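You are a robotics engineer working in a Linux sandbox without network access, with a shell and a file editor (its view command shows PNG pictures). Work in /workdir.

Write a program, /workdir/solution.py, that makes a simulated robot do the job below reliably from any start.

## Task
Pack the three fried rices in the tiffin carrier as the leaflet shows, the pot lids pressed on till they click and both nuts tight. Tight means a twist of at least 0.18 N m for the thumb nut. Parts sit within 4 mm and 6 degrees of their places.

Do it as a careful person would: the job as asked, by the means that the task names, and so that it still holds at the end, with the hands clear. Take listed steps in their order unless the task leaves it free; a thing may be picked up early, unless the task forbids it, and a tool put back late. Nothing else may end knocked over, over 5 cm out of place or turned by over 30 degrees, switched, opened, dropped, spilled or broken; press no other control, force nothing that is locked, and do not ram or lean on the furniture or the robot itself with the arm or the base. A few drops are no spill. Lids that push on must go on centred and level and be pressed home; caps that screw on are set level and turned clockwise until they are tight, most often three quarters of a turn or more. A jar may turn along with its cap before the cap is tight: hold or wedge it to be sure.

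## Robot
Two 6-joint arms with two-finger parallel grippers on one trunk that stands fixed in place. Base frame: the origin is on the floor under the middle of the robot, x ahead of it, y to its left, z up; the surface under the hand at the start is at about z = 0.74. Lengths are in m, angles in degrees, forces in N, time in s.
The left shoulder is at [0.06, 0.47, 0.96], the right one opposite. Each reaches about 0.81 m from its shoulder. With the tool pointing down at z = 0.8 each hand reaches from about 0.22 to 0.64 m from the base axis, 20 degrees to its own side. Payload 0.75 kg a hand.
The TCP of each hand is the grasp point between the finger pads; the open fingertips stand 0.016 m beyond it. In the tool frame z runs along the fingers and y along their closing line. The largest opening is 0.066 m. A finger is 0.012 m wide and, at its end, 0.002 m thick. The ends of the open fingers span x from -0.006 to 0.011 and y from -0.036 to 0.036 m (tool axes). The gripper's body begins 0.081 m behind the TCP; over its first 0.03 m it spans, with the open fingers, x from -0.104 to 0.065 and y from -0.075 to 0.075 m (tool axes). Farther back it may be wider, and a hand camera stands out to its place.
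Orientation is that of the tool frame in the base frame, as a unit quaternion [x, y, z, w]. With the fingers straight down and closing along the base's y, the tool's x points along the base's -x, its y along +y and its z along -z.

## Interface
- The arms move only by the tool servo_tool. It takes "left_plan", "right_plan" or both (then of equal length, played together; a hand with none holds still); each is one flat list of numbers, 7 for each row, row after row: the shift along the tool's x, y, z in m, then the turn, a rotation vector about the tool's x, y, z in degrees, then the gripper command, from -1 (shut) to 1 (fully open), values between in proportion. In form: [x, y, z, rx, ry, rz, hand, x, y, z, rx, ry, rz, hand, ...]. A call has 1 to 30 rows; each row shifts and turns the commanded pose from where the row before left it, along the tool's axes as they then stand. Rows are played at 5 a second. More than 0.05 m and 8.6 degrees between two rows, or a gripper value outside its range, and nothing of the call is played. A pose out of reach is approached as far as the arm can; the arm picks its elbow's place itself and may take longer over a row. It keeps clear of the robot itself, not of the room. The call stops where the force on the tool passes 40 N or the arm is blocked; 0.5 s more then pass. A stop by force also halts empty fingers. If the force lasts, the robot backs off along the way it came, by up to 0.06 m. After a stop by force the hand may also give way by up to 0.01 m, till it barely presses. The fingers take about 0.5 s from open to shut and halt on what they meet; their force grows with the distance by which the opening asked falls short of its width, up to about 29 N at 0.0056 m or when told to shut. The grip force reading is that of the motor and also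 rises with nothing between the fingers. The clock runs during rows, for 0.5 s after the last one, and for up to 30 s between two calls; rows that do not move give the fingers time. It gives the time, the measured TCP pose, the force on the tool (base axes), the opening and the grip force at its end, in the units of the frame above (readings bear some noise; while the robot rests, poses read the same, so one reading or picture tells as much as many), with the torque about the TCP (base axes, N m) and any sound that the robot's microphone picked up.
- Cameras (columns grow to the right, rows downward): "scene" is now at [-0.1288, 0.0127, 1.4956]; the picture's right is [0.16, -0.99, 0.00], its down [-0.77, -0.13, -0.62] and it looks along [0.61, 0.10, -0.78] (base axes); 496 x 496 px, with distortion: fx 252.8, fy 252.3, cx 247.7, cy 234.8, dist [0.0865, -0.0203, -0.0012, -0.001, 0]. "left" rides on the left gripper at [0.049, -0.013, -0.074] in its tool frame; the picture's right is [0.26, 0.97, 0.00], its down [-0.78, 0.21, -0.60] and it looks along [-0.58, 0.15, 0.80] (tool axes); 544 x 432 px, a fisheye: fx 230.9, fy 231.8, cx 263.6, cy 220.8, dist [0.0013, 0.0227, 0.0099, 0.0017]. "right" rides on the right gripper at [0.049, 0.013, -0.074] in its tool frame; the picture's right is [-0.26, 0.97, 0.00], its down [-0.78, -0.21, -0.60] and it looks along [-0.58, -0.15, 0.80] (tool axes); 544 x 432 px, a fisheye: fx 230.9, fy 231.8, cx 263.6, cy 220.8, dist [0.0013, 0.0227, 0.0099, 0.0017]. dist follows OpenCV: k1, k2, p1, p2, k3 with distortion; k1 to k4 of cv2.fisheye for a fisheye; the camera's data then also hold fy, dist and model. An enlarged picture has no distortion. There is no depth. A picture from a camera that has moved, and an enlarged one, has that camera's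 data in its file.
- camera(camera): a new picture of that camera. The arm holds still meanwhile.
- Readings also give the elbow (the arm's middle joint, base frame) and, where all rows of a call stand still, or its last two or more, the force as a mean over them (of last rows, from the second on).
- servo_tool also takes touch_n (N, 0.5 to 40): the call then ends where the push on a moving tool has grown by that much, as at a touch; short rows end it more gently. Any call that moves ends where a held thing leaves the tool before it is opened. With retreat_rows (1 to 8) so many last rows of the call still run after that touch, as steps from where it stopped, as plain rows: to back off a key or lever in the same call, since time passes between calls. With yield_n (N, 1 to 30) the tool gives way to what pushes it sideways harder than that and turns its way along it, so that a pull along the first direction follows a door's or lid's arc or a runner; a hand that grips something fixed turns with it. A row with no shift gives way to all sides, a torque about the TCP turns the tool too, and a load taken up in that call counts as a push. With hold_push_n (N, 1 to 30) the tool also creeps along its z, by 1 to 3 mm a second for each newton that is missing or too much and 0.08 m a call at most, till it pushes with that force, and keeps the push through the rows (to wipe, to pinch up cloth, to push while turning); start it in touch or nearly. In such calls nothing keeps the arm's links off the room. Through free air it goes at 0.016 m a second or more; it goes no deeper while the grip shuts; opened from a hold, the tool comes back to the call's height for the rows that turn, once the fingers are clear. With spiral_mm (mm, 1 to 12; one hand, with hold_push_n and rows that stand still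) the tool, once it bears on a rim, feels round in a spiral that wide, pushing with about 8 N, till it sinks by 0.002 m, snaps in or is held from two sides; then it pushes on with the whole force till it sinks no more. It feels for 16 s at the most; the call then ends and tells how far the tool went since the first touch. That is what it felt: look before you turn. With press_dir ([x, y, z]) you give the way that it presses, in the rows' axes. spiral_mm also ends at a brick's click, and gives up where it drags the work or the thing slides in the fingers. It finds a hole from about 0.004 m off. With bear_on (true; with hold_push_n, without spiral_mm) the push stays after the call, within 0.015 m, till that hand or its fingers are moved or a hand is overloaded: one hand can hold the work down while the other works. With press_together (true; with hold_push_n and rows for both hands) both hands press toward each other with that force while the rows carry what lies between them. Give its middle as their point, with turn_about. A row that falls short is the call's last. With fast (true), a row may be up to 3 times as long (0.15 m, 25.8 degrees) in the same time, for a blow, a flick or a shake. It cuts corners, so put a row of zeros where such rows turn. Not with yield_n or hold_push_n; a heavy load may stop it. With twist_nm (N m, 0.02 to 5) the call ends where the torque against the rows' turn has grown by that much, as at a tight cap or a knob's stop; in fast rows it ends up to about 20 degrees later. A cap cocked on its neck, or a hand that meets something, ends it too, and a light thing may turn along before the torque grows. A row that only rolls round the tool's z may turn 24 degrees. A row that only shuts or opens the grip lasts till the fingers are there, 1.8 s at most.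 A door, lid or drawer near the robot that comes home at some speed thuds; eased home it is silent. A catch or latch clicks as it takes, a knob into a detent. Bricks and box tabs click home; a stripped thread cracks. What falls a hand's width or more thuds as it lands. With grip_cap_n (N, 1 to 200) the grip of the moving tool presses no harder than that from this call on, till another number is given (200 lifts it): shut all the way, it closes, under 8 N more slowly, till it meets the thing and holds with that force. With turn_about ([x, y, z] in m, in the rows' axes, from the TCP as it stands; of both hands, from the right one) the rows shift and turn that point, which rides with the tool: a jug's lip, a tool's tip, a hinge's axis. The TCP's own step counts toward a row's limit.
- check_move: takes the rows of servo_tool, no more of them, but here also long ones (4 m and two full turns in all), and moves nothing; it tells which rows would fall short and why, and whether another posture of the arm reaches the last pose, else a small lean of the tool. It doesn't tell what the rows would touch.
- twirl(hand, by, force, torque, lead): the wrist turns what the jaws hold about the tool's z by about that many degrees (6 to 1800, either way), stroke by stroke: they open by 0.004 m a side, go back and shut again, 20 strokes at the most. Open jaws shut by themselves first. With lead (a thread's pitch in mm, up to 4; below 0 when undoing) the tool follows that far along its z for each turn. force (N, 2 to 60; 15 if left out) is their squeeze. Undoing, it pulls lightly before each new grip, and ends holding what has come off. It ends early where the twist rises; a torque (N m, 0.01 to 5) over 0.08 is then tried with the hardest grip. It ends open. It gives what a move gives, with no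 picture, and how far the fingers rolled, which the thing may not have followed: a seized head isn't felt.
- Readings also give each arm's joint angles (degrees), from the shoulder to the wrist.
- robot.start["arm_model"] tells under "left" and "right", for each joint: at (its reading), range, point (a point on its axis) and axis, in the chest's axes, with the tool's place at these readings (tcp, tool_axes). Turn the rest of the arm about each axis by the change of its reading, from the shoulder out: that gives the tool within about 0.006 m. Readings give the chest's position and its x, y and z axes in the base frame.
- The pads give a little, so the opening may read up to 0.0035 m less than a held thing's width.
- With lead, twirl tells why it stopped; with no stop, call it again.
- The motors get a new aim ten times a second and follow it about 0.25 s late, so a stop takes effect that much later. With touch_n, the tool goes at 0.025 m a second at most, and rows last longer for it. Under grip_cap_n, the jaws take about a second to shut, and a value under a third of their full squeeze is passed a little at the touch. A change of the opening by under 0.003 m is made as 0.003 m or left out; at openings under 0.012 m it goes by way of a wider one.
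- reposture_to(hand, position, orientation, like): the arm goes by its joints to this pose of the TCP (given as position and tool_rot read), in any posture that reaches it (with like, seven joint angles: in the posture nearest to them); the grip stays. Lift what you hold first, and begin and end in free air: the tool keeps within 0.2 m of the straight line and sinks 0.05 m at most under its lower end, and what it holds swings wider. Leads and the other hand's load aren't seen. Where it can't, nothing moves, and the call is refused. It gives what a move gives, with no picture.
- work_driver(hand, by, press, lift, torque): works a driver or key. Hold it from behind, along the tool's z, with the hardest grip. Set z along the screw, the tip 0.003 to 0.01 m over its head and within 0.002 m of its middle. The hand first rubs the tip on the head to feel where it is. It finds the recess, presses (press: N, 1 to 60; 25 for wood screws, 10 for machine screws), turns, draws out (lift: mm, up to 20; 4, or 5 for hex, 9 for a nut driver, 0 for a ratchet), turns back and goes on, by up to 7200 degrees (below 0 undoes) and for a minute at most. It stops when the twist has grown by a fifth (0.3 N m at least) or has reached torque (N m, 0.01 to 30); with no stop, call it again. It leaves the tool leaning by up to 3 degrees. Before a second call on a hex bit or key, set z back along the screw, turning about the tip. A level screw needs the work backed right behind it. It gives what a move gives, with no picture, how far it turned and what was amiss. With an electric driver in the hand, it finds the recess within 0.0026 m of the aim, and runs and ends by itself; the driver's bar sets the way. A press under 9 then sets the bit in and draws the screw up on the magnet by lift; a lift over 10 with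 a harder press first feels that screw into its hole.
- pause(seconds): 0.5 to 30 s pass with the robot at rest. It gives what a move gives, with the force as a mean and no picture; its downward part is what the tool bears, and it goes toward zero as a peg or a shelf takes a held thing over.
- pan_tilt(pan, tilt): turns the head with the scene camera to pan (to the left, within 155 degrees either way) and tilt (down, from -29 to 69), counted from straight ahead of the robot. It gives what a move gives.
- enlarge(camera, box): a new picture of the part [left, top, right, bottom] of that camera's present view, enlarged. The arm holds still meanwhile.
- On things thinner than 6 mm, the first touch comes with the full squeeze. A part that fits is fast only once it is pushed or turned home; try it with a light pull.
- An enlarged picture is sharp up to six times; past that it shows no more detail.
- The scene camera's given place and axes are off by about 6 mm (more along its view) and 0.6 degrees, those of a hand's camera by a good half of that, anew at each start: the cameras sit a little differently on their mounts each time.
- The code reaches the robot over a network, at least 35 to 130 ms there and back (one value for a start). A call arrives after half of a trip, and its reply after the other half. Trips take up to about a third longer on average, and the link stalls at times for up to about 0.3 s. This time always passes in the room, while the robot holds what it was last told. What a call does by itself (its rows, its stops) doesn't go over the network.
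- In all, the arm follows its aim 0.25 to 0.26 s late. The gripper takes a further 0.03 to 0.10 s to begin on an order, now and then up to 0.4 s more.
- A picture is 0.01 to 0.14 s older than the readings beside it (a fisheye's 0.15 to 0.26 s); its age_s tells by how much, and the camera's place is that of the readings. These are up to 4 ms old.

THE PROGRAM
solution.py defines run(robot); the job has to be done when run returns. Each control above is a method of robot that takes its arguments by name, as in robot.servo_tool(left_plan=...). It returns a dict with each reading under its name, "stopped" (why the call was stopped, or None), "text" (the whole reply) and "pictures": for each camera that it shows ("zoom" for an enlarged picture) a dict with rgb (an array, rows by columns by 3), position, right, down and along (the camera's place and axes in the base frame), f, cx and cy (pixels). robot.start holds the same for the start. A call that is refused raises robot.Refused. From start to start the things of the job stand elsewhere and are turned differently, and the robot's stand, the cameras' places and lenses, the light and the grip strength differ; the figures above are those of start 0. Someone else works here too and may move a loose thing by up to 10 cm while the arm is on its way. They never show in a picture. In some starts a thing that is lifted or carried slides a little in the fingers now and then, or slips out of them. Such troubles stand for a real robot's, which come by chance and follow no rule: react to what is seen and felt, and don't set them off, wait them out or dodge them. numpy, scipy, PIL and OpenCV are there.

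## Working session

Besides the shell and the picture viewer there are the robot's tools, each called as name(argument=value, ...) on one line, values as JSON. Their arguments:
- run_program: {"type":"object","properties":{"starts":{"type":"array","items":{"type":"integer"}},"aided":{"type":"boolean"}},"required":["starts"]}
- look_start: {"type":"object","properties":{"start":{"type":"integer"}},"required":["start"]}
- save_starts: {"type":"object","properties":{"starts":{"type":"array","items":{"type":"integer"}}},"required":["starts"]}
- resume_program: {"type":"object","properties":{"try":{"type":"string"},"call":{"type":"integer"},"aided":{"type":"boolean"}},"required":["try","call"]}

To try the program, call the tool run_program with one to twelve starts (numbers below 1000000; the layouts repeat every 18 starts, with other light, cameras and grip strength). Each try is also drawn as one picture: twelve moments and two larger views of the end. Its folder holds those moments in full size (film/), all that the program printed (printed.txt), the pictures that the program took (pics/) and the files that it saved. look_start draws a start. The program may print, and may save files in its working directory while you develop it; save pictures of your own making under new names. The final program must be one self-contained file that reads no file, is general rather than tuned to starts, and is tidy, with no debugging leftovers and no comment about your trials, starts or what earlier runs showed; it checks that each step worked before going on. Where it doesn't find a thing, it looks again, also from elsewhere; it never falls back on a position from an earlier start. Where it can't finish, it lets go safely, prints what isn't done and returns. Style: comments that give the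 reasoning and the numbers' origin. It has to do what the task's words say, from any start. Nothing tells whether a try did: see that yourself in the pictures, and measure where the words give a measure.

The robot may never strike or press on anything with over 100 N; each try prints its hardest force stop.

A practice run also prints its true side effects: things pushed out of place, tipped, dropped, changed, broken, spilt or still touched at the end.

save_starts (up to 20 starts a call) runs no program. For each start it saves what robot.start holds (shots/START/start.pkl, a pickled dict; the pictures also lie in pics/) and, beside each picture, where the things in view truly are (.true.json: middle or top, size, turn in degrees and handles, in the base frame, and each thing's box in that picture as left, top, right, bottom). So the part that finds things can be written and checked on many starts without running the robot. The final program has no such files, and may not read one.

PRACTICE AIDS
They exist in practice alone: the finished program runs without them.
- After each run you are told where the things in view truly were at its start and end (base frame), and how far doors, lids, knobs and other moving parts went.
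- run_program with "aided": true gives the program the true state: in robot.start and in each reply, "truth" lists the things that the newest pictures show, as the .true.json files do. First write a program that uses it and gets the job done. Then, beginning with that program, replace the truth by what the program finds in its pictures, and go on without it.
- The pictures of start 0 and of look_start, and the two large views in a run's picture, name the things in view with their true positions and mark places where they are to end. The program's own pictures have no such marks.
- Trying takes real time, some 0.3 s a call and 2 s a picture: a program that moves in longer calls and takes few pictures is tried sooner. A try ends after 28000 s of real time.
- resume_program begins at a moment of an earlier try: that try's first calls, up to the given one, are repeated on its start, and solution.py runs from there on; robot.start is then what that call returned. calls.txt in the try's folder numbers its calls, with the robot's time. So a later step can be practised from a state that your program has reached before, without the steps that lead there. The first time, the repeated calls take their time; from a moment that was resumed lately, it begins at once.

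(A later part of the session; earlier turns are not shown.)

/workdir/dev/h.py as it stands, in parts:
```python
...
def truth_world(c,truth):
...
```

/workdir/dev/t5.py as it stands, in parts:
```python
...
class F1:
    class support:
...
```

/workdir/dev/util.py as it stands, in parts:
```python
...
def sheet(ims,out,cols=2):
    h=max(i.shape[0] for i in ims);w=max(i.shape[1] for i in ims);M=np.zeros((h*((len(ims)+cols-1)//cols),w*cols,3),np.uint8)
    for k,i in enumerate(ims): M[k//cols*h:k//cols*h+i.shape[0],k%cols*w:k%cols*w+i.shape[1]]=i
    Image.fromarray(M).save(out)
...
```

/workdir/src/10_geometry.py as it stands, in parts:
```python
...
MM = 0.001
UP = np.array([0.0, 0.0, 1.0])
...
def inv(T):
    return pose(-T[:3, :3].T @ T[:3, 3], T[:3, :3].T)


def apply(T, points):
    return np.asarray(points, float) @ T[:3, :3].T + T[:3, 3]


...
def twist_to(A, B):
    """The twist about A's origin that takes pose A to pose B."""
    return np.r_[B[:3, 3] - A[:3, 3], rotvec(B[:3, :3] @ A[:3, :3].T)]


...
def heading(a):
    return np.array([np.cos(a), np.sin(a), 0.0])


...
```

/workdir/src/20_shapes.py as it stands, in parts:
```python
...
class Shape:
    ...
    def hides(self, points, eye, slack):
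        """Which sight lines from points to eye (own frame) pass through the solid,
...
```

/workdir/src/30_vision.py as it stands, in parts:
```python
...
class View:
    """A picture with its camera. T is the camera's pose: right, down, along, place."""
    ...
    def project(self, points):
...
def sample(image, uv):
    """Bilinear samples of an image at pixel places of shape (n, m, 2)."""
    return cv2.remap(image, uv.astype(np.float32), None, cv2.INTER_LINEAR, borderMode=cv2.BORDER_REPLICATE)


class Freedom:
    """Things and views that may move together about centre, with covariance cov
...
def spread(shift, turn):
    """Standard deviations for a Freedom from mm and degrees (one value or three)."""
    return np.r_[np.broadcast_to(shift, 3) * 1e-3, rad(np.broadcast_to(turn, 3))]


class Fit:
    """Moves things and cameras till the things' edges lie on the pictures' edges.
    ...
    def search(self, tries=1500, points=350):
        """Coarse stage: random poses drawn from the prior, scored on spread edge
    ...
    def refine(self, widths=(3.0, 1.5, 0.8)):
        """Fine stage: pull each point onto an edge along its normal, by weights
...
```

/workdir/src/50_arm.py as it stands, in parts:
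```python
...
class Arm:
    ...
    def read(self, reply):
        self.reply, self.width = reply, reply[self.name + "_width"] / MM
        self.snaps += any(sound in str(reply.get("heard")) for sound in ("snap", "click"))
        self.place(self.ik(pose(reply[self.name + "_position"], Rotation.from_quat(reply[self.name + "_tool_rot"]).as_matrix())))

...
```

```bash
cd /workdir; cat src/80_job.py
```

```text
# ---------------------------------------------------------------- the job
TIERS = {"red": 4, "yellow": 50, "green": 96}      # from the bottom up, with their heights in mm
NUT_SEAT = 174.8                                   # on the handle's bar
NUT_OPEN, NUT_LIGHT = 34, 22.5                     # openings that clear a nut, and that hold it with about 15 N


def at(x, y, z):
    return pose(np.array([x, y, z]) * MM)


class Job(Handling):
    @property
    def frame(self):
        return self.carrier[0]

    def loose(self, kind=None, colour=None):
        return [t for t in self.things if t not in self.carrier and t is not self.board
                and kind in (None, t.kind) and colour in (None, t.colour)]

    # ---- bringing the frame within reach of both hands
    def in_the_way(self, goal):
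        """What the frame would touch on its straight way to goal, and the ground that it covers."""
        swept = np.vstack([self.frame.cloud, apply(goal, self.frame.shape.cloud)])
        clearance = self.clearance([swept])
        return [t for t in self.loose() if clearance(t.cloud).min() < (9 if t.kind == "lid" else 13) * MM], swept

    def nut_strain(self, T):
        """How hard it is for each hand to stand upright over the rod on its side."""
        return sum(self.awkward(arm, tool_at(apply(T, [0, side * ROD * MM, 0.18]), -side * np.pi / 2), 0.03)
                   for arm, side in zip(self.arms, (1, -1)))

    def bring_frame_near(self):
        frame = self.frame
        nearest = self.board.p[0] - 0.1       # there the frame still stands wholly on the board
        goals = [at(x, y, BOARD_TOP / MM) for x in range(390, 445, 10) for y in range(-20, 45, 10) if x * MM > nearest]
        goals.sort(key=lambda T: self.nut_strain(T) + 8 * norm(T[:2, 3] - [0.39, 0])
                   + sum(1.5 if t.kind == "lid" else 0.5 for t in self.in_the_way(T)[0]))
        for goal in goals[:10]:
            moves = self.plan_clearing(goal)
            if moves is not None:
                for move in moves:
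                    self.set_aside(*move)
                return self.drag(goal)
        raise Trouble("no room for the frame within reach")

    def plan_clearing(self, goal):
        """The moves that make way for the frame and leave everything where a hand can
        still get at it, or None. They are only thought through here."""
        things, swept = self.in_the_way(goal)
        swept = np.vstack([swept + 6 * MM * heading(a) for a in range(6)])
        real, moves = {t: t.T for t in self.things}, []
        try:
            for thing in sorted(self.loose(), key=lambda t: ["handle", "lid", t.kind].index(t.kind)):
                later = partial(self.pick_later, goal, thing)
                if thing in things or norm(thing.p - goal[:3, 3]) < 0.25 and thing.kind not in CUTLERY and not later(thing.T):
                    found = self.find_spot(thing, later, keep_free=[swept])
                    if not found:
                        return None
                    moves.append((thing, *found))
                    thing.T = found[1]
            return moves
        finally:
            for thing, T in real.items():
                thing.T = T

    def pick_later(self, goal, thing, start):
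        """The Plan to lift a thing from start when the full carrier will stand at goal."""
        real = self.things
        self.things = [t for t in real if t is not self.frame] + [Thing("frame", goal)]
        self.things += [Thing("tier", goal @ at(0, 0, z)) for z in TIERS.values()]
        plan, self.things = self.plan(thing, start, start, 0.03), real
        return plan

    def drag(self, goal):
        """Pinch the frame's ring and pull it over the board. The ring is taken where
        the pull passes through the frame's middle of weight, so that it does not swing round."""
        frame = self.frame
        way, weight = unit(goal[:3, 3] - frame.p), np.array([0.015, 0, 0])
        own = Room([Thing("frame", pose())])
        choices = [(cost + 4 * (1 - way @ frame.T[:3, :3] @ unit((apply(G, TIPS) - weight) * [1, 1, 0])) * 4, G)
                   for cost, G in grasps("frame")
                   if min(own.gap(BODY, raised(G, h)) for h in (0, 0.03)) > 9 * MM and own.gap(fingers(16), raised(G, 0.012)) > 6 * MM]
        plan = self.plan(frame, frame.T, goal, 0.03, choices)
        if not plan:
            raise Trouble("the frame cannot be reached")
        arm = plan.arm
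        self.grab(arm, frame, plan.grasp)
        for _ in range(8):
            rest = twist_to(frame.T, goal)
            if norm(rest[:2]) < 4 * MM and abs(rest[5]) < rad(4):
                break
            before, share = arm.T, min(1, 0.045 / norm(rest[:2]))
            target = twisted(arm.T, rest * [share, share, 0, 0, 0, 0.7], frame.p)
            target[2, 3] = (frame.T @ plan.grasp)[2, 3]
            arm.line(target, 0.006, free=False, force=2.5 * unit(rest[:3] * [1, 1, 0]))
            frame.T = shifted(frame.T, (apply(arm.T, TIPS) - apply(before, TIPS)) * [1, 1, 0])
            self.confirm(frame, self.look(arm, frame, loose=(6, 5)))
            if arm.width < 2:
                raise Trouble("the frame slipped out of the fingers")
        arm.aim = arm.fk(arm.q)
        arm.set_fingers(HOLDS["frame"].opening)
        arm.line(raised(arm.T, 0.03))
        self.look(arm, frame)
        if self.nut_strain(frame.T) == np.inf:
            raise Trouble("the frame is not within reach")

    # ---- fitting a part
    def fetch(self, thing, seat, approach, choices=None, arms=None):
        """Bring a thing over its seat (in the frame's axes), by way of the board if no single
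        grasp will do. Returns the arm, and the seat turned as suits that arm."""
        def onward(start):
            return self.plan(thing, start, self.frame.T @ seat, approach, choices, arms)

        def within_reach(start):
            return self.plan(thing, start, start, 0, arms=arms)

        for _ in range(3):
            askew = tilt_of(thing.T) > rad(6) and thing.kind not in CUTLERY + ("tier",)
            plan = None if askew else onward(thing.T)
            if plan or thing.kind in CUTLERY:
                break
            found = self.find_spot(thing, onward, arms) or self.find_spot(thing, within_reach)
            if not found:
                break
            self.set_aside(thing, *found)
        if not plan:
            raise Trouble(f"no way to bring the {thing} to its place")
        self.take(plan.arm, thing, plan.grasp)
        seat = seat @ plan.turn
        self.travel(plan.arm, raised(self.frame.T @ seat, approach) @ inv(plan.arm.grip))
        return plan.arm, seat

    def insert(self, arm, seat, gates, points=((0, 0, 0),), base=None, **seeing):
        """Lower what the hand holds toward its seat in base, past gates: the heights (mm) over
        the seat at which its points could catch on something. Each pass is checked in a picture."""
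        thing, base, points = arm.held, base or self.frame, np.array(points) * MM
        tried = []

        def tool(height, aside=np.zeros(3)):
            return shifted(base.T @ seat, UP * height * MM + aside) @ inv(arm.grip)

        def height():
            return (apply(inv(base.T @ seat) @ thing.T, points) - points)[:, 2].max() / MM

        for _ in range(16):
            self.look(arm, base, loose=(2, 1.5), **seeing)
            ahead = [g for g in gates if height() > g - 2.5]
            if not ahead:
                return
            gate, held_points = max(ahead), apply(arm.grip, points)
            if tried.count(gate) == 5:
                break
            if height() < gate + 2.5:
                arm.aim = arm.fk(arm.q)
                arm.line(raised(arm.T, 9 * MM), 0.005)
                continue
            far = arm.miss(tool(gate + 7), held_points) > 4 * MM
            arm.settle(tool(gate + 7), 0.9 * MM, held_points)
            if far:
                continue
            tried.append(gate)
            depth = min(7, gate + 2)
            arm.line(tool(gate - depth), 0.004, free=False)
            if height() > gate - 3 and thing.kind != "tier":
                # It rests on the rim. Bearing lightly, it is led round till it finds the hole.
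                turns = np.linspace(0, 4 * np.pi, 17)[1:]
                spiral = [tool(gate - depth, (0.8 + 0.14 * a) * MM * heading(a)) for a in turns]
                arm.follow(spiral + [tool(gate - depth)], free=False)
        raise Trouble(f"the {thing} does not go in")

    def lower(self, arm, seat, base=None, beyond=4 * MM):
        """Go the rest of the way, till the seat bears the thing."""
        base = base or self.frame
        goal = base.T @ seat @ inv(arm.grip)
        if arm.T[2, 3] > goal[2, 3] + 0.02:
            arm.line(raised(goal, 0.01), 0.01, free=False)
        arm.line(raised(goal, -beyond), 0.005, free=False)

    def check_seated(self, arm, thing, seat, **seeing):
        """A part that was let go must show level at its seat, well within the 4 mm allowed."""
        thing.T, thing.level = self.frame.T @ seat, True
        self.confirm(thing, self.look(arm, thing, loose=(1.5, 2), **seeing))
        off = inv(self.frame.T @ seat) @ thing.T
        if norm(off[:3, 3]) > 3.5 * MM:
            raise Trouble(f"the {thing} does not sit in its place")
        play = thing.kind in ("pot", "cap")     # the pot has some in its well
        thing.T = self.frame.T @ seat @ pose(off[:3, 3] * [play, play, 0])

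    def pack(self, thing, z, gates, points=((0, 0, 0),), approach=None):
        arm, seat = self.fetch(thing, at(0, 0, z), (approach or gates[0] + 14) * MM)
        self.insert(arm, seat, gates, points)
        self.lower(arm, seat)
        self.let_go(arm)
        self.check_seated(arm, thing, seat)
        self.carrier.append(thing)

    def pack_tier(self, colour, z):
        # Its lugs, 40 mm up, have to pass the rods' tips and then their shoulders.
        self.pack(self.loose("tier", colour)[0], z, [188 - 40 - z, 171 - 40 - z], [(0, k * ROD, 40) for k in BOTH])

    def pack_pot(self, colour, z):
        self.pack(self.loose("pot", colour)[0], z + 6, [22], approach=50)

    def pack_lid(self):
        self.pack(self.loose("lid")[0], 140.5, [5.5], approach=20)

    def pack_handle(self):
        self.pack(self.loose("handle")[0], 171, [17], [(0, k * ROD, 0) for k in BOTH])

    def pack_cap(self):
        pot = self.carrier[-1]
        seat = inv(self.frame.T) @ pot.T @ at(0, 0, 28.2)
        cap = min(self.loose("cap"), key=lambda t: norm(t.p[:2] - pot.p[:2]) + 0.1 * tilt_of(t.T))
        arm, seat = self.fetch(cap, seat, 24 * MM)
        self.insert(arm, seat, [6.5])
        self.lower(arm, seat, beyond=0)
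        snaps, R = arm.snaps, arm.T[:3, :3]
        self.let_go(arm)
        arm.set_fingers(0)
        self.check_seated(arm, cap, raised(seat, MM))
        # The shut fingertips press on its middle, harder each time, till it is heard to snap.
        top = apply(cap.T, [0, 0, cap.shape.high[2] + 4.5 * MM * norm(R[:2, 2])])
        press = pose(top - R @ TIPS, R)
        arm.settle(raised(press, 6 * MM), 1.2 * MM)
        for force in (6, 12, 18, 24):
            if arm.snaps > snaps or arm.line(raised(press, -4 * MM), 0.004, free=False, force=-force * UP):
                break
        arm.line(raised(press, 0.025))
        self.check_seated(arm, cap, seat)
        if arm.snaps == snaps:
            raise Trouble("the pot lid did not click")
        self.carrier.append(cap)

    # ---- the thumb nuts
    def pack_nut(self, side):
        arm = self.arms[side < 0]
        nut = min(self.loose("nut"), key=lambda t: norm(t.p[:2] - arm.shoulder[:2]))
        upright = [(cost, grasp @ pose([1.5 * MM, 0, 0])) for cost, grasp in grasps("nut", [0])]
        arm, seat = self.fetch(nut, at(0, side * ROD, NUT_SEAT), 32 * MM, upright, [arm])
        self.start_nut(arm, seat)
        self.carrier.append(nut)
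        self.screw_down(arm, nut, seat)

    def start_nut(self, arm, seat):
        """Bear lightly on the rod's tip, 13 mm over the seat. Sliding round, the nut finds the
        thread and sinks by the 5.5 mm of its collar."""
        nut = arm.held

        def tool(height, turn=0):
            return self.frame.T @ seat @ pose(UP * height * MM, rot_z(rad(turn))) @ inv(arm.grip)

        def height():
            self.look(arm, self.frame, close=[(nut.p, 0.035)], loose=(2, 1.5))
            return (nut.p[2] - (self.frame.T @ seat)[2, 3]) / MM

        for _ in range(4):
            for _ in range(2):
                height()
                arm.settle(tool(20, 50), 0.8 * MM, [arm.grip[:3, 3]])
            arm.line(tool(6, 50), 0.004, free=False)
            arm.follow([tool(np.interp(a, (-50, 50), (3, 6)), a) for a in np.linspace(50, -50, 14)], free=False)
            sunk = height() < 10
            arm.aim = arm.fk(arm.q)
            if sunk:
                arm.held = None
                arm.set_fingers(NUT_OPEN)
                return
            arm.line(raised(arm.T, 9 * MM), 0.005)
        raise Trouble("the nut does not go on its rod")

    def screw_down(self, arm, nut, seat):
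        """Run the nut down in quarter turns, as the handle leaves no room for more, and tighten it."""
        side = np.sign(seat[1, 3])

        def height():
            """Where the nut is on its rod (mm over the seat), measured from a little above."""
            nut.T = self.frame.T @ raised(seat, nut.p[2] - (self.frame.T @ seat)[2, 3])
            self.look(arm, self.frame, close=[(nut.middle, 0.035)], loose=(2, 1.5))
            self.carrier.remove(nut)
            nut.level = False
            fit = self.look(arm, nut, close=[(nut.middle, 0.035)], loose=(2, 0.3))
            self.carrier.append(nut)
            self.confirm(nut, fit)
            return (nut.p[2] - (self.frame.T @ seat)[2, 3]) / MM

        def take_place():
            """The wrist's axis over the rod, the fingertips 5 mm over the handle's bar."""
            T = tool_at(apply(self.frame.T @ seat, UP * 5 * MM), yaw_of(self.frame.T) - side * np.pi / 2 + rad(45))
            arm.settle(T @ pose([TIPS[0] - MM, 0, 0]), 1.0 * MM, [TIPS * UP])

        for batch in range(12):
            h = height()
            say('NUTH', h)
            take_place()
            for stroke in range(5):
                stopped = arm.roll(90, NUT_LIGHT, twist_nm=0.12)
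                say('   stroke', stopped, arm.twist, arm.width, deg(arm.q[5]).round(1), (apply(inv(self.frame.T @ seat), arm.T[:3, 3]) * 1e3), nut_truth(arm.reply))
                if stopped:
                    break
                arm.roll(-90, NUT_OPEN)
            if stopped:
                break
        arm.set_fingers(NUT_OPEN)
        say('NUTH', height())
        take_place()
        for k in range(25):
            stopped = arm.roll(2, 0, step=1)
            say('   tighten', stopped, arm.twist, arm.width, deg(arm.q[5]).round(1), deg(arm.ik(arm.aim)[5]).round(1))
            if arm.twist > 0.3:
                break
        arm.aim = arm.fk(arm.q)
        arm.set_fingers(NUT_OPEN)
        say('NUTH', height(), nut_truth(arm.reply))
        arm.line(raised(arm.T, 0.03))

    # ---- the cutlery
    def watch(self, arm, point):
        """Bring the camera of this arm to where it sees a point from close by, from its own side."""
        room, options = self.room(beside=self.other(arm)), []
        for bearing, distance, azimuth, lean in product(rad([60, 80, 100]), (0.14, 0.18, 0.23), rad(np.arange(-150, 0, 15)), rad([35, 45, 55])):
            eye = point + distance * unit(heading(bearing) + 0.9 * UP)
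            R = tool_at(eye, azimuth, lean)[:3, :3]
            T = pose(eye - R @ arm.mount[:3, 3], R)
            sight = apply(inv(T), point)
            off_axis = np.arccos(unit(sight - arm.mount[:3, 3]) @ arm.mount[:3, 2])
            if off_axis < rad(38) and not fingers(66).hides(np.array([sight]), arm.mount[:3, 3], -6 * MM)[0]:
                options.append((self.awkward(arm, T, 0.03, 66, room) + 10 * distance + abs(bearing - np.pi / 2), T))
        for cost, T in sorted(options, key=lambda o: o[0])[:12]:
            if cost < np.inf and self.route(arm, T, 66):
                return self.travel(arm, T, 66)
        raise Trouble("no place from which to watch the holder")

    def stow(self, kind, y):
        seat, gate, options = at(82, y, 4), 66, []
        for short, thing in product((0, 25), self.loose(kind)):
            plan = self.plan(thing, thing.T, self.frame.T @ raised(seat, short * MM), (gate + 18 - short) * MM)
            options.append((plan.cost + short / 25 if plan else np.inf, short, thing))
        _, short, thing = min(options, key=lambda o: o[0])
        arm, stop = self.fetch(thing, raised(seat, short * MM), (gate + 18 - short) * MM)
        seat, hole, helper = raised(stop, -short * MM), apply(self.frame.T, [0.082, y * MM, 0.07]), self.other(arm)
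        self.watch(helper, hole)
        self.insert(arm, seat, [gate], close=[(hole + UP * 0.01, 0.035)], helper=helper)
        self.lower(arm, stop, beyond=0)
        self.let_go(arm)
        self.check_seated(arm, thing, seat, helper=helper)
        self.carrier.append(thing)
```

```bash
cd /workdir; cat dev/env.py dev/util.py dev/top.py dev/replay.py dev/fake.py dev/t5.py; ls runs | tail -40; ls runs/010_start23 | head -30
```

```text
import glob as _g
for _f in sorted(_g.glob('/workdir/src/*.py')): exec(compile(open(_f).read(),_f,'exec'))
exec(open('/workdir/dev/util.py').read())
import glob,json,pickle,time,sys,os
from PIL import Image
def load_pic(path):
    p=json.load(open(path[:-4]+'.json'));p['rgb']=np.array(Image.open(path).convert('RGB'));return p
def draw(view,things,blockers=(),scale=2,gap=3,gain=1.0,crop=None,col=(0,255,255)):
    f=Fit([view],things,[],blockers);f.pick(gap)
    im=cv2.resize(np.clip(view.rgb*float(gain),0,255).astype(np.uint8),None,fx=scale,fy=scale,interpolation=cv2.INTER_CUBIC)
    for v,o,uv,n,J in f.linearise():
        for u in ((uv+.5)*scale).astype(int):
            if 0<=u[1]<im.shape[0] and 0<=u[0]<im.shape[1]: im[u[1]-(scale>2):u[1]+1,u[0]-(scale>2):u[0]+1]=col
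    if crop is not None:
        c=(np.array(crop)*scale).astype(int);im=im[max(c[1],0):c[3],max(c[0],0):c[2]]
    return im
def sheet(ims,out,cols=2):
    h=max(i.shape[0] for i in ims);w=max(i.shape[1] for i in ims);M=np.zeros((h*((len(ims)+cols-1)//cols),w*cols,3),np.uint8)
    for k,i in enumerate(ims): M[k//cols*h:k//cols*h+i.shape[0],k%cols*w:k%cols*w+i.shape[1]]=i
    Image.fromarray(M).save(out)
np.set_printoptions(precision=4,suppress=True,linewidth=170)
KIND={'tier':'tier','pot':'pot','pot lid':'cap','carrier lid':'lid','carrier handle':'handle','thumb nut':'nut','chopstick':'stick','paddle':'paddle'}
def world(truth,tilted=False):
    th=[]
    for t in truth:
        k=KIND.get(t['name']) or KIND.get(t['name'].split()[-1])
        if k and (t['tilt']<3 or tilted):
            yaw=t['yaw']+90
            th.append(Thing(k,pose([*t['centre'][:2],.749],rot_z(rad(yaw))),colour=t['name'].split()[0] if k in('tier','pot') else None))
    lid=[t for t in th if t.kind=='lid'][0].p
    B=np.array([lid[0]+.1,lid[1]+.165,.749])
    return th+[Thing('board',pose(B)),Thing('frame',pose(B+[.04,0,0]))]
exec(open('/workdir/dev/fake.py').read())
def top(c,extra=(),label=''):
    im=np.full((250,470,3),255,np.uint8);px=lambda P:np.c_[235-(P[:,1]-c.board.p[1])*520,125-(P[:,0]-c.board.p[0])*520].astype(np.int32)
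    for t in c.things+list(extra):
        col={'red':(220,0,0),'yellow':(200,170,0),'green':(0,150,0)}.get(t.colour,(0,0,255) if t in extra else (0,0,0))
        cv2.polylines(im,[cv2.convexHull(px(t.cloud))],True,col,1)
        if getattr(t,'tilt',0)>3:cv2.putText(im,str(t.tilt),tuple(px(t.p[None])[0]),0,.35,(255,0,255))
    cv2.polylines(im,[cv2.convexHull(px(c.board.cloud[c.board.shape.cloud[:,2]>0]))],True,(90,90,90),1)
    cv2.putText(im,label,(2,14),0,.5,(0,0,0));return im
if __name__=='__main__':
    Cell.find_mount=staticmethod(lambda arm,v:0);ims=[]
    for st in range(18):
        r=Fake(st);c=Job(r);tr=r.start['truth']
        for f in glob.glob(f'/workdir/shots/{st}/pics/*.true.json'):
            tr+=[t for t in json.load(open(f))['things'] if not any(t['centre']==u['centre'] for u in tr)]
        truth_world(c,tr);ims.append(top(c,[Thing('frame',at(410,10,749))],f"{st} nuts{len(c.loose('nut'))}"))
    sheet(ims,'/workdir/tmp/a.png',3)
exec(open('/workdir/dev/env.py').read())
def looks(run): return {l[-1]:l for l in pickle.load(open(f'/workdir/runs/{run}/log.pkl','rb')) if l[0]=='look'}
def things_of(l):
    th=[Thing(k,T,colour=c) for k,c,T,*_ in l[8]];held=[t for t,x in zip(th,l[8]) if x[3]]
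    return th,(held[0] if held else None)
def pics_of(run):
    """picture files grouped by look"""
    fs=sorted(glob.glob(f'/workdir/runs/{run}/pics/*.png'));return fs
def rebuild(run,n):
    """a Job in the state after look n (the other arm parked)"""
    exec(open('/workdir/dev/fake.py').read().split("exec(open('/workdir/dev/env.py').read())")[1],globals())
    L=looks(run);l=L[n];Cell.find_mount=staticmethod(lambda arm,v:setattr(arm,'mount',inv(arm.fk(arm.q))@v.T))
    c=Job(Fake(0));th,held=things_of(l);c.things=th;c.set_walls([t for t in th if t.kind=='board'][0]);c.carrier=[t for t in th if t.kind=='frame']
    c.carrier+=[t for t in th if t is not held and t.kind!='frame' and norm(t.p[:2]-c.frame.p[:2])<.09 and t.p[2]>.7515]
    for a in c.arms:
        a.place(a.ik(tool_at(np.array([0.25, 1.17 * a.shoulder[1], 1.04]), 0.0)))
        if a.name==l[1]:
            a.errors,a.mount,a.width=l[5],l[6],l[7];a.held=held
            if held: a.grip=a.anchor=inv(l[3])@held.T
            a.place(l[2]);arm=a
    return c,arm
def why(c,arm,goal,rise=0.03,radius=.5):
    gap=c.gaps(arm,arm.width);print('goal q',deg(arm.ik(goal)).round(),'gap',round(gap(goal)*1e3),'start',round(gap(arm.T)*1e3))
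    for T in c.arch(arm,goal,max(arm.T[2,3],goal[2,3])+rise,radius)[::3]: print('  ',(T[:3,3]*1e3).round(),deg(arm.ik(T)).round(),round(gap(T)*1e3))
"""offline stand-in for planning tests: no pictures, perfect arm"""
exec(open('/workdir/dev/env.py').read())
class Fake:
    class Refused(Exception):pass
    def __init__(s,st):
        s.start=pickle.load(open(f'/workdir/shots/{st}/start.pkl','rb'));s.r=dict(s.start);s.t=0
        s.start['truth']=json.load(open(glob.glob(f'/workdir/shots/{st}/pics/*scene.true.json')[0]))['things']
        for f in glob.glob(f'/workdir/shots/{st}/pics/*.true.json'):
            s.start['truth']+=[t for t in json.load(open(f))['things'] if not any(t['centre']==u['centre'] for u in s.start['truth'])]
        if st%18==3: s.start['truth'].append(dict(name='thumb nut',centre=[.587,-.35,.75],tilt=50,yaw=0,foot_top_z=[.74,.76]))
        s.T={h:pose(s.r[h+'_position'],Rotation.from_quat(s.r[h+'_tool_rot']).as_matrix()) for h in('left','right')}
    def servo_tool(s,**k):
        for h in s.T:
            if h+'_plan' in k:
                rows=np.reshape(k[h+'_plan'],(-1,7));s.t+=.2*len(rows)+.5
                for r in rows:
                    assert norm(r[:3])<=.05 and norm(r[3:6])<=8.6,r
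                    s.T[h]=s.T[h]@pose(r[:3],rot(rad(r[3:6])))
                s.r[h+'_position']=s.T[h][:3,3];s.r[h+'_tool_rot']=Rotation.from_matrix(s.T[h][:3,:3]).as_quat();s.r[h+'_width']=(r[6]+1)*.033
        s.r['time']=s.t;s.r['stopped']=None;s.r['text']='';return dict(s.r)
_h=open('/workdir/dev/h.py').read();exec(_h[_h.index('KIND='):_h.index('LOG=[]')]);exec(_h[_h.index('def scene_zoom'):_h.index('def scene_zoom')])
exec(open('/workdir/dev/fake.py').read())
np.set_printoptions(precision=0,suppress=True,linewidth=170)
class F1:
    class support:
        get=staticmethod(lambda *a:1)
Cell.look=lambda s,*a,**k:F1
Cell.find_mount=staticmethod(lambda arm,v:setattr(arm,'mount',inv(arm.fk(arm.q))@v.T))
_sf=Arm.set_fingers
_grab=Handling.grab;V='-v' in sys.argv
def grab(s,arm,t,g):
    arm.want=HOLDS[t.kind].width;OUTP.append(f"{t.kind[:5]}{arm.name[0].upper()}{deg(tilt_of(-g)):.0f}");_grab(s,arm,t,g)
Handling.grab=grab
_read=Arm.read
def read(s,r):
    _read(s,r);s.snaps+=1
    if s.opening==0: s.width=getattr(s,'want',0)
Arm.read=read
Job.check_seated=lambda s,arm,t,seat,**k:setattr(t,'T',s.frame.T@seat)
_plan=Handling.plan
def plan(s,*a,**k):
    p=_plan(s,*a,**k);s.last=p;return p
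Handling.plan=plan
_fetch=Job.fetch
def fetch(s,*a,**k):
    r=_fetch(s,*a,**k);OUTP[-1]+=f"({s.last.cost:.1f})";return r
Job.fetch=fetch
_drag=Job.drag
def drag(s,g): OUTP.append(f"S{g[:2,3]*1e3}");_drag(s,g)
Job.drag=drag
for st in [int(a) for a in sys.argv[1:] if a!='-v']:
    r=Fake(st);t0=time.time();c=Job(r);truth_world(c,r.start['truth']);OUTP=[]
    def nut(side):
        t=c.loose('nut')[0];arm,seat=c.fetch(t,at(0,side*ROD,175),.03,[(0,G) for _,G in grasps('nut',[0])],[c.arms[side<0]]);c.lower(arm,seat);c.let_go(arm);c.carrier.append(t)
    steps=[(c.bring_frame_near,)]
    for k,col in enumerate(('red','yellow','green')): steps+=[(c.pack_tier,col,4+46*k),(c.pack_pot,col,4+46*k),(c.pack_cap,)]
    steps+=[(c.pack_lid,),(c.pack_handle,)]+[(nut,1),(nut,-1)][:len(c.loose('nut'))]+[(c.stow,'stick',30),(c.stow,'stick',8),(c.stow,'paddle',-26)]
    for a in c.arms:c.park(a)
    for f,*a in steps:
        try:f(*a)
        except (Trouble,IndexError) as e:
            OUTP.append(f"!!{f.__name__}:{e}!!")
            if V: import traceback;traceback.print_exc()
            for arm in c.arms:
                if arm.held: arm.held.T=pose([2,2,2]);c.carrier.append(arm.held);arm.held=None
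                arm.line(raised(arm.T,.05))
    print(st,f'{time.time()-t0:.0f}s t{r.t:.0f}',*OUTP,flush=True)
002_start0
003_start3
004_start11
004_start16
004_start3
004_start8
005_start11
005_start16
005_start3
005_start8
006_start10
006_start14
006_start2
006_start6
008_start21
008_start3
008_start39
008_start57
009_start111
009_start21
009_start3
009_start39
009_start57
009_start93
010_start18
010_start19
010_start23
010_start24
010_start25
010_start28
010_start31
010_start34
L001.jpg
L002.jpg
L003.jpg
L004.jpg
L005.jpg
L006.jpg
L007.jpg
L008.jpg
L009.jpg
L010.jpg
L011.jpg
L012.jpg
L013.jpg
L014.jpg
L015.jpg
L016.jpg
L017.jpg
L018.jpg
L019.jpg
L020.jpg
L021.jpg
L022.jpg
L023.jpg
L024.jpg
L025.jpg
L026.jpg
L027.jpg
L028.jpg
L029.jpg
L030.jpg
```

```bash
cd /workdir; python3 -c "
import pickle,numpy as np
from PIL import Image
p=pickle.load(open('runs/010_start25/pano0.pkl','rb'))
print({k:(v.shape if hasattr(v,'shape') and np.ndim(v)>1 else v) for k,v in p.items() if k!='truth'})
for t in p['truth']: print(t)
Image.fromarray(p['rgb']).save('tmp/p.png')
"
```

```text
{'rgb': (564, 1269, 3), 'f': np.float64(1100.0), 'cx': np.float64(619.0104529616724), 'cy': np.float64(253.17421602787454), 'right': array([ 1.23087836e-01, -9.92395780e-01,  1.52407178e-05]), 'down': array([-0.75945226, -0.0942055 , -0.64370613]), 'along': array([ 0.63881269,  0.07922082, -0.76527277]), 'position': array([-0.1268,  0.0099,  1.4978])}
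{'name': 'red tier', 'centre': [0.568, 0.372, 0.774], 'size': [0.178, 0.12, 0.05], 'yaw': 60.0, 'tilt': 0, 'foot_top_z': [0.749, 0.799]}
{'name': 'red garnish pot', 'centre': [0.417, 0.169, 0.766], 'size': [0.036, 0.036, 0.034], 'yaw': -96.0, 'tilt': 0, 'foot_top_z': [0.749, 0.783]}
{'name': 'yellow tier', 'centre': [0.449, -0.27, 0.774], 'size': [0.178, 0.12, 0.05], 'yaw': -90.0, 'tilt': 0, 'foot_top_z': [0.749, 0.799]}
{'name': 'yellow garnish pot', 'centre': [0.293, 0.194, 0.766], 'size': [0.036, 0.036, 0.034], 'yaw': -150.0, 'tilt': 0, 'foot_top_z': [0.749, 0.783]}
{'name': 'green tier', 'centre': [0.369, 0.33, 0.774], 'size': [0.178, 0.12, 0.05], 'yaw': -90.0, 'tilt': 0, 'foot_top_z': [0.749, 0.799]}
{'name': 'green garnish pot', 'centre': [0.563, 0.163, 0.766], 'size': [0.036, 0.036, 0.034], 'yaw': -5.0, 'tilt': 0, 'foot_top_z': [0.749, 0.783]}
{'name': 'carrier lid', 'centre': [0.354, -0.135, 0.764], 'size': [0.12, 0.12, 0.03], 'yaw': -90.0, 'tilt': 0, 'foot_top_z': [0.749, 0.779]}
{'name': 'carrier handle', 'centre': [0.524, -0.12, 0.771], 'size': [0.178, 0.022, 0.045], 'yaw': 0.0, 'tilt': 0, 'foot_top_z': [0.749, 0.794]}
{'name': 'travel chopstick', 'centre': [0.589, -0.225, 0.839], 'size': [0.007, 0.007, 0.18], 'yaw': -90.0, 'tilt': 0, 'foot_top_z': [0.749, 0.929]}
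{'name': 'travel chopstick', 'centre': [0.589, -0.275, 0.839], 'size': [0.007, 0.007, 0.18], 'yaw': -90.0, 'tilt': 0, 'foot_top_z': [0.749, 0.929]}
{'name': 'bamboo rice paddle', 'centre': [0.587, -0.325, 0.824], 'size': [0.034, 0.004, 0.151], 'yaw': -90.0, 'tilt': 1, 'foot_top_z': [0.749, 0.9]}
{'name': 'pot lid', 'centre': [0.358, 0.165, 0.754], 'size': [0.042, 0.042, 0.01], 'yaw': 163.0, 'tilt': 0, 'foot_top_z': [0.749, 0.759]}
{'name': 'pot lid', 'centre': [0.36, 0.019, 0.754], 'size': [0.042, 0.042, 0.01], 'yaw': 31.0, 'tilt': 0, 'foot_top_z': [0.749, 0.759]}
{'name': 'pot lid', 'centre': [0.281, -0.02, 0.753], 'size': [0.042, 0.042, 0.01], 'yaw': 102.0, 'tilt': 26, 'foot_top_z': [0.738, 0.769]}
{'name': 'thumb nut', 'centre': [0.327, -0.389, 0.749], 'size': [0.027, 0.027, 0.014], 'yaw': 119.0, 'tilt': 15, 'foot_top_z': [0.737, 0.76]}
{'name': 'thumb nut', 'centre': [0.554, -0.347, 0.756], 'size': [0.027, 0.027, 0.014], 'yaw': -71.0, 'tilt': 0, 'foot_top_z': [0.749, 0.763]}
```

View /workdir/tmp/p.png

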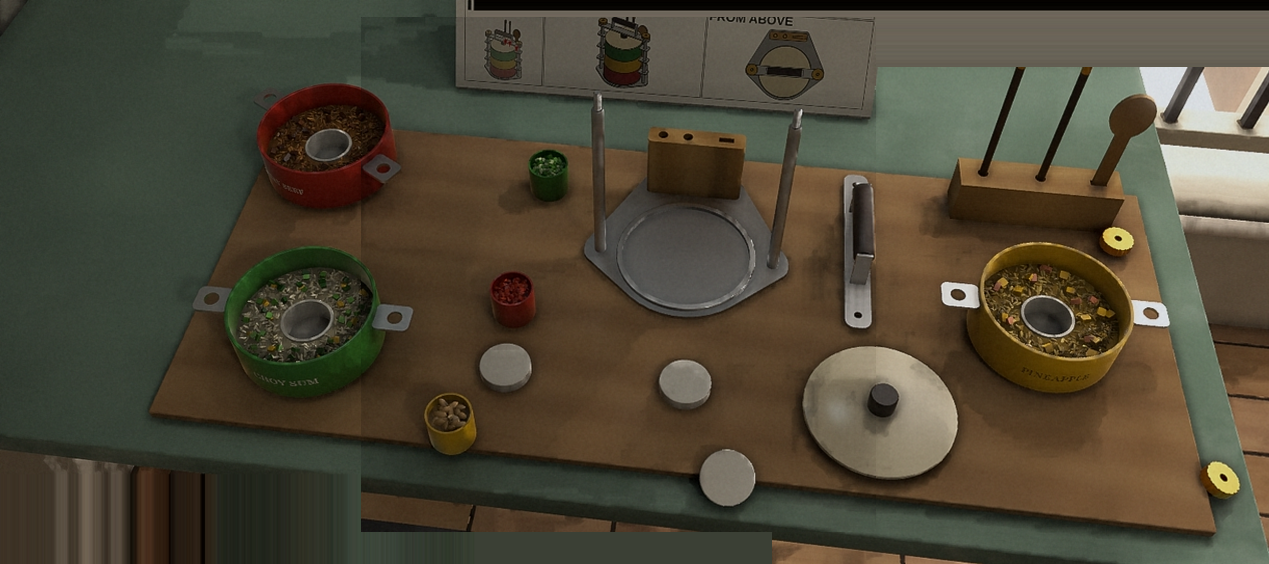

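```bash
cd /workdir; python3 -c "
import pickle,numpy as np,cv2
exec(open('dev/env.py').read())
ims=[cv2.resize(pickle.load(open(f'runs/010_start{s}/pano0.pkl','rb'))['rgb'],None,fx=.62,fy=.62,interpolation=cv2.INTER_AREA) for s in (18,19,23,24,25,28,31,34)]
sheet(ims,'tmp/p.png',2)
"
```

```text
(no output)
```

View /workdir/tmp/p.png

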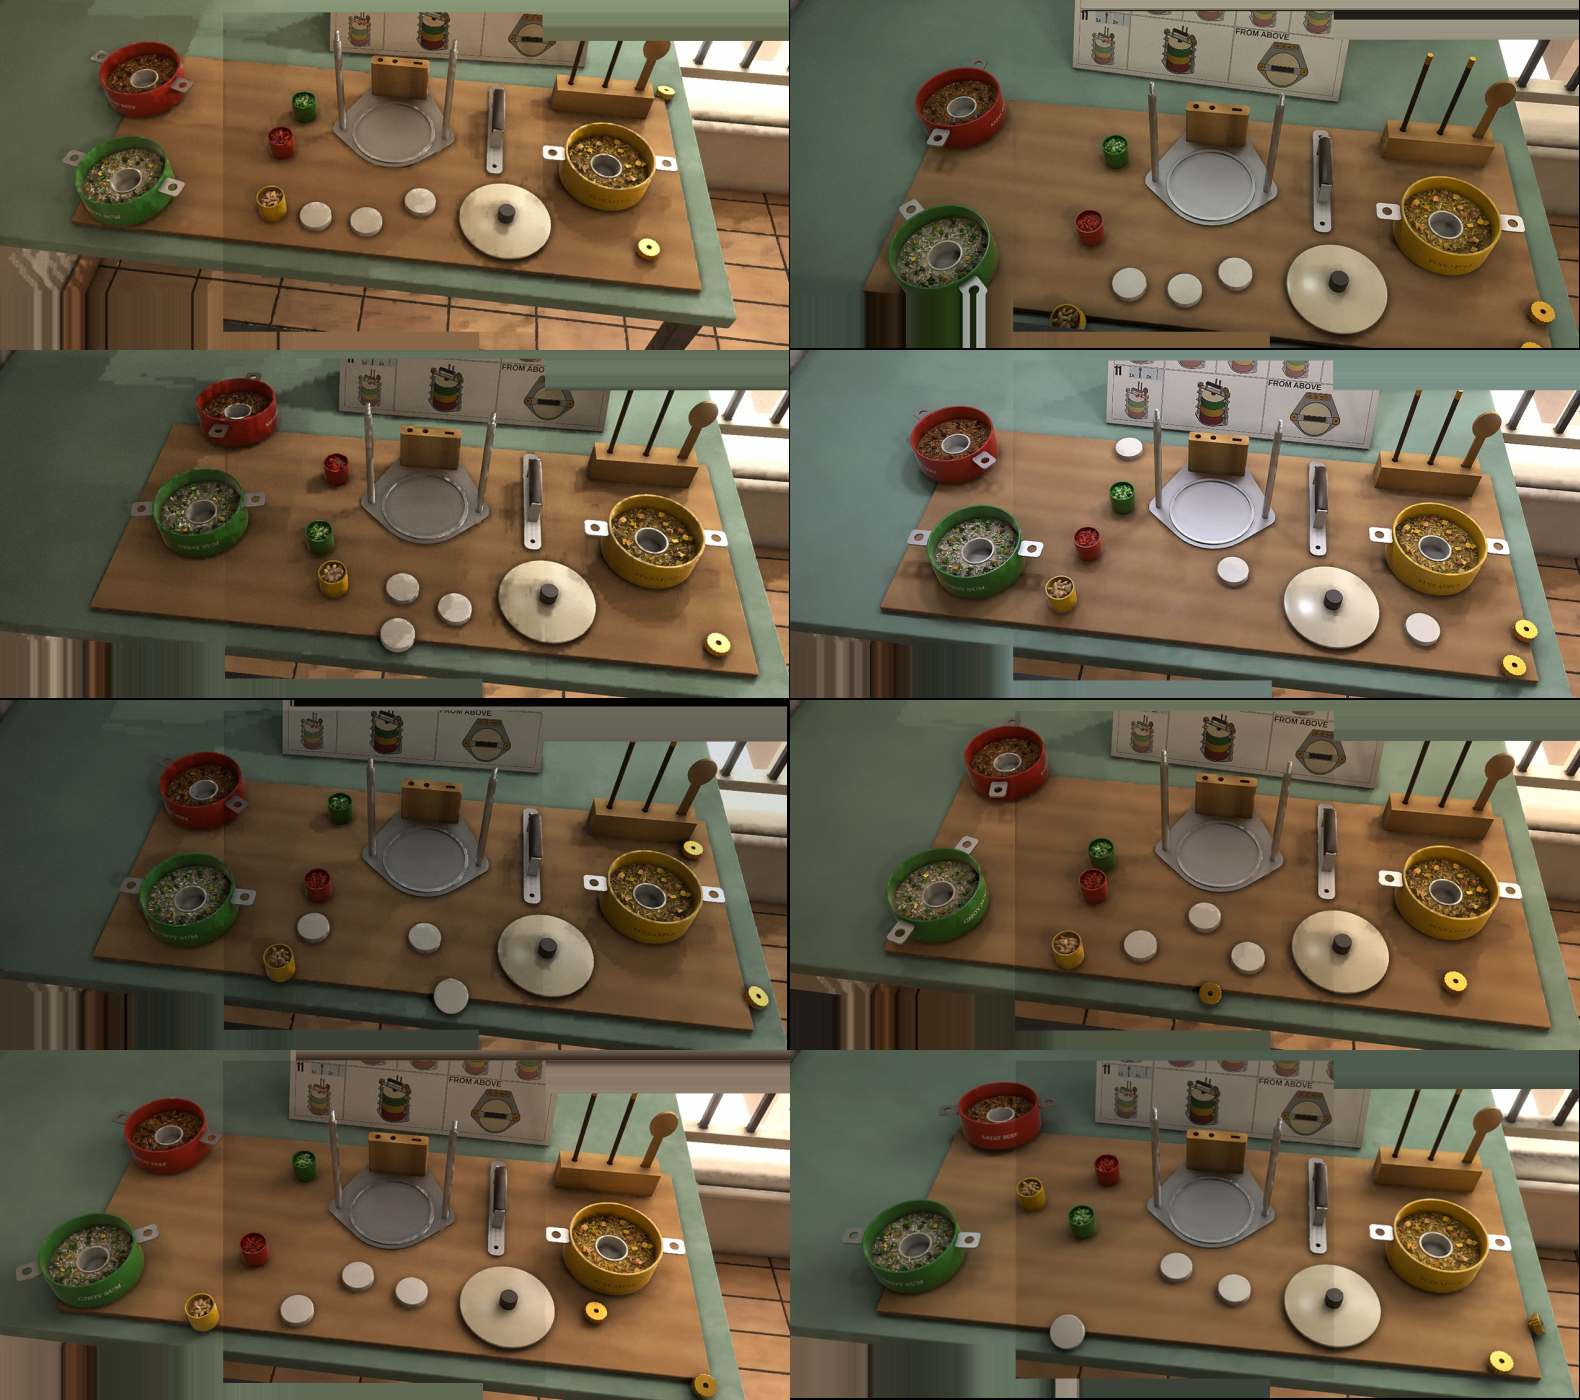

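```bash
cd /workdir; cat > dev/d0.py <<'E'
exec(open('/workdir/dev/env.py').read())
_h=open('/workdir/dev/h.py').read();exec(_h[_h.index('KIND='):_h.index('LOG=[]')])
class C: 
    def set_walls(s,b): s.board=b
def chroma(rgb): l=np.log(rgb);return np.stack([l[...,0]-l[...,1],l[...,1]-l[...,2]],-1)
from collections import defaultdict
S=defaultdict(list)
for s in (18,23,24,25,28,31,34):
    p=pickle.load(open(f'runs/010_start{s}/pano0.pkl','rb'));v=View(p);c=C();truth_world(c,p['truth'])
    T0=v.T;f=Fit([v],c.things,[Freedom([v],v.T[:3,3],spread(6,.6))]).search().refine()
    print(s,twist_to(T0,v.T)*[1e3,1e3,1e3,57,57,57],{str(t):round(f.support[t],2) for t in c.things})
    g=np.array([[x,y,0] for x in np.linspace(-.16,.16,20) for y in np.linspace(-.4,.4,40)])
    wood=np.median(chroma(sample(v.smooth,v.project(apply(c.board.T,g))[None])[0]),0);S['wood'].append(wood)
    S['table'].append(np.median(chroma(sample(v.smooth,v.project(apply(c.board.T,[[x,.44,-.009] for x in np.linspace(-.1,.1,9)]))[None])[0]),0)-wood)
    for t in c.things:
        ring={'tier':(60,25),'pot':(18,17),'cap':(12,9.6),'nut':(8,14),'lid':(40,9)}.get(t.kind)
        if ring:
            P=np.array([ring[0]*heading(a)+UP*ring[1] for a in np.linspace(0,6.28,40)])*MM
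            P=P[~t.shape.hides(P,apply(inv(t.T),v.T[:3,3]),.0003)]
            S[str(t)].append(np.median(chroma(sample(v.smooth,v.project(apply(t.T,P))[None])[0]),0)-wood)
np.set_printoptions(precision=2)
for k,a in S.items(): print(k,np.min(a,0),np.median(a,0),np.max(a,0))
print(np.array(S['nut']).T)
E
python3 dev/d0.py; python3 - <<'E'
import pickle
for s in range(0,18,1):
    d=pickle.load(open(f'/workdir/shots/{s}/start.pkl','rb'));print(s,d['left_position'],d['right_position'],end=' | ')
E
```

```text
18 [-6.8614  0.0367  1.3296 -0.0175 -0.2792  0.1761] {'red tier': np.float64(0.69), 'red pot': np.float64(0.62), 'yellow tier': np.float64(0.83), 'yellow pot': np.float64(0.7), 'green tier': np.float64(0.67), 'green pot': np.float64(0.62), 'lid': np.float64(0.79), 'handle': np.float64(0.79), 'stick': np.float64(0.49), 'paddle': np.float64(0.58), 'cap': np.float64(0.87), 'nut': np.float64(0.39), 'board': np.float64(0.8), 'frame': np.float64(0.74)}
23 [-0.7894 -3.7146 -6.8681  0.5639 -0.0216 -0.2297] {'red tier': np.float64(0.22), 'red pot': np.float64(0.66), 'yellow tier': np.float64(0.82), 'yellow pot': np.float64(0.74), 'green tier': np.float64(0.71), 'green pot': np.float64(0.6), 'lid': np.float64(0.79), 'handle': np.float64(0.8), 'stick': np.float64(0.68), 'paddle': np.float64(0.64), 'cap': np.float64(0.88), 'nut': np.float64(0.8), 'board': np.float64(0.82), 'frame': np.float64(0.72)}
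24 [-7.4688 -3.1627  2.9997 -0.0987 -0.3414  0.1429] {'red tier': np.float64(0.72), 'red pot': np.float64(0.64), 'yellow tier': np.float64(0.82), 'yellow pot': np.float64(0.75), 'green tier': np.float64(0.8), 'green pot': np.float64(0.67), 'lid': np.float64(0.78), 'handle': np.float64(0.83), 'stick': np.float64(0.87), 'paddle': np.float64(0.68), 'cap': np.float64(0.87), 'nut': np.float64(0.76), 'board': np.float64(0.84), 'frame': np.float64(0.8)}
25 [-2.7568  1.3474  0.5638 -0.0435  0.0926  0.1063] {'red tier': np.float64(0.68), 'red pot': np.float64(0.63), 'yellow tier': np.float64(0.85), 'yellow pot': np.float64(0.81), 'green tier': np.float64(0.75), 'green pot': np.float64(0.65), 'lid': np.float64(0.77), 'handle': np.float64(0.81), 'stick': np.float64(0.75), 'paddle': np.float64(0.61), 'cap': np.float64(0.7), 'nut': np.float64(0.86), 'board': np.float64(0.77), 'frame': np.float64(0.74)}
28 [ 0.8019  1.2575 -6.239  -0.0234  0.3745  0.4238] {'red tier': np.float64(0.7), 'red pot': np.float64(0.68), 'yellow tier': np.float64(0.81), 'yellow pot': np.float64(0.79), 'green tier': np.float64(0.74), 'green pot': np.float64(0.61), 'lid': np.float64(0.79), 'handle': np.float64(0.8), 'stick': np.float64(0.7), 'paddle': np.float64(0.65), 'cap': np.float64(0.85), 'nut': np.float64(0.84), 'board': np.float64(0.84), 'frame': np.float64(0.76)}
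31 [-2.7215  4.6788  4.8217 -0.1164 -0.1716 -0.088 ] {'red tier': np.float64(0.67), 'red pot': np.float64(0.6), 'yellow tier': np.float64(0.85), 'yellow pot': np.float64(0.72), 'green tier': np.float64(0.69), 'green pot': np.float64(0.59), 'lid': np.float64(0.8), 'handle': np.float64(0.8), 'stick': np.float64(0.79), 'paddle': np.float64(0.69), 'cap': np.float64(0.88), 'nut': np.float64(0.77), 'board': np.float64(0.81), 'frame': np.float64(0.71)}
34 [ 4.2322  0.0945  0.4314  0.0057  0.1845 -0.4582] {'red tier': np.float64(0.21), 'red pot': np.float64(0.65), 'yellow tier': np.float64(0.82), 'yellow pot': np.float64(0.63), 'green tier': np.float64(0.67), 'green pot': np.float64(0.59), 'lid': np.float64(0.79), 'handle': np.float64(0.81), 'stick': np.float64(0.77), 'paddle': np.float64(0.64), 'cap': np.float64(0.82), 'nut': np.float64(0.78), 'board': np.float64(0.81), 'frame': np.float64(0.74)}
wood [0.24 0.25] [0.28 0.39] [0.31 0.42]
table [-0.39 -0.21] [-0.38 -0.2 ] [-0.34 -0.12]
red tier [ 0.24 -0.13] [ 0.39 -0.06] [ 0.57 -0.02]
red pot [ 0.4  -0.01] [ 0.47 -0.  ] [0.55 0.05]
yellow tier [0.05 0.63] [0.05 0.76] [0.07 0.89]
yellow pot [-0.02  0.56] [0.03 0.72] [0.05 0.83]
green tier [-0.5   0.07] [-0.39  0.18] [-0.36  0.23]
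green pot [-0.41  0.26] [-0.39  0.31] [-0.27  0.33]
lid [-0.21 -0.22] [-0.18 -0.19] [-0.17 -0.15]
cap [-0.22 -0.29] [-0.2  -0.26] [-0.19 -0.23]
nut [-0.31 -0.03] [-0.17  0.44] [0.05 0.68]
[[-0.31 -0.3  -0.28 -0.17 -0.11 -0.18 -0.18  0.05 -0.15  0.01 -0.05 -0.04 -0.19]
 [-0.03 -0.01  0.    0.46  0.56  0.23  0.24  0.68  0.44  0.63  0.58  0.6   0.28]]
0 [0.3014, 0.1866, 1.1117] [0.3214, -0.1489, 1.0166] | 1 [0.2776, 0.0839, 1.0674] [0.3713, -0.1918, 1.0195] | 2 [0.336, 0.1125, 0.9852] [0.3289, -0.1304, 0.9862] | 3 [0.3152, 0.162, 1.0638] [0.3162, -0.16, 1.0893] | 4 [0.2629, 0.1228, 1.0723] [0.3393, -0.1013, 1.0313] | 5 [0.337, 0.1085, 0.9851] [0.2708, -0.1039, 1.0613] | 6 [0.2747, 0.0939, 1.0674] [0.3639, -0.2064, 1.0186] | 7 [0.323, 0.1442, 1.0221] [0.3185, -0.1548, 1.0289] | 8 [0.4473, 0.3017, 1.015] [0.3595, -0.6766, 1.0477] | 9 [0.3831, 0.1672, 0.9859] [0.3998, -0.208, 0.9857] | 10 [0.2629, 0.1234, 1.082] [0.2661, -0.1148, 1.0774] | 11 [0.3824, 0.1681, 0.9854] [0.3761, -0.1814, 0.9854] | 12 [0.3186, 0.1552, 1.0413] [0.333, -0.1194, 0.9858] | 13 [0.3671, 0.265, 1.0132] [0.3409, -0.0953, 0.985] | 14 [0.3367, 0.1113, 1.0205] [0.261, -0.1262, 1.0906] | 15 [0.3493, 0.2309, 1.0681] [0.28, -0.0768, 1.0507] | 16 [0.3189, 0.1539, 1.0162] [0.2771, -0.0853, 1.0597] | 17 [0.3263, 0.1395, 1.0571] [0.3158, -0.1612, 1.1075] | 
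```

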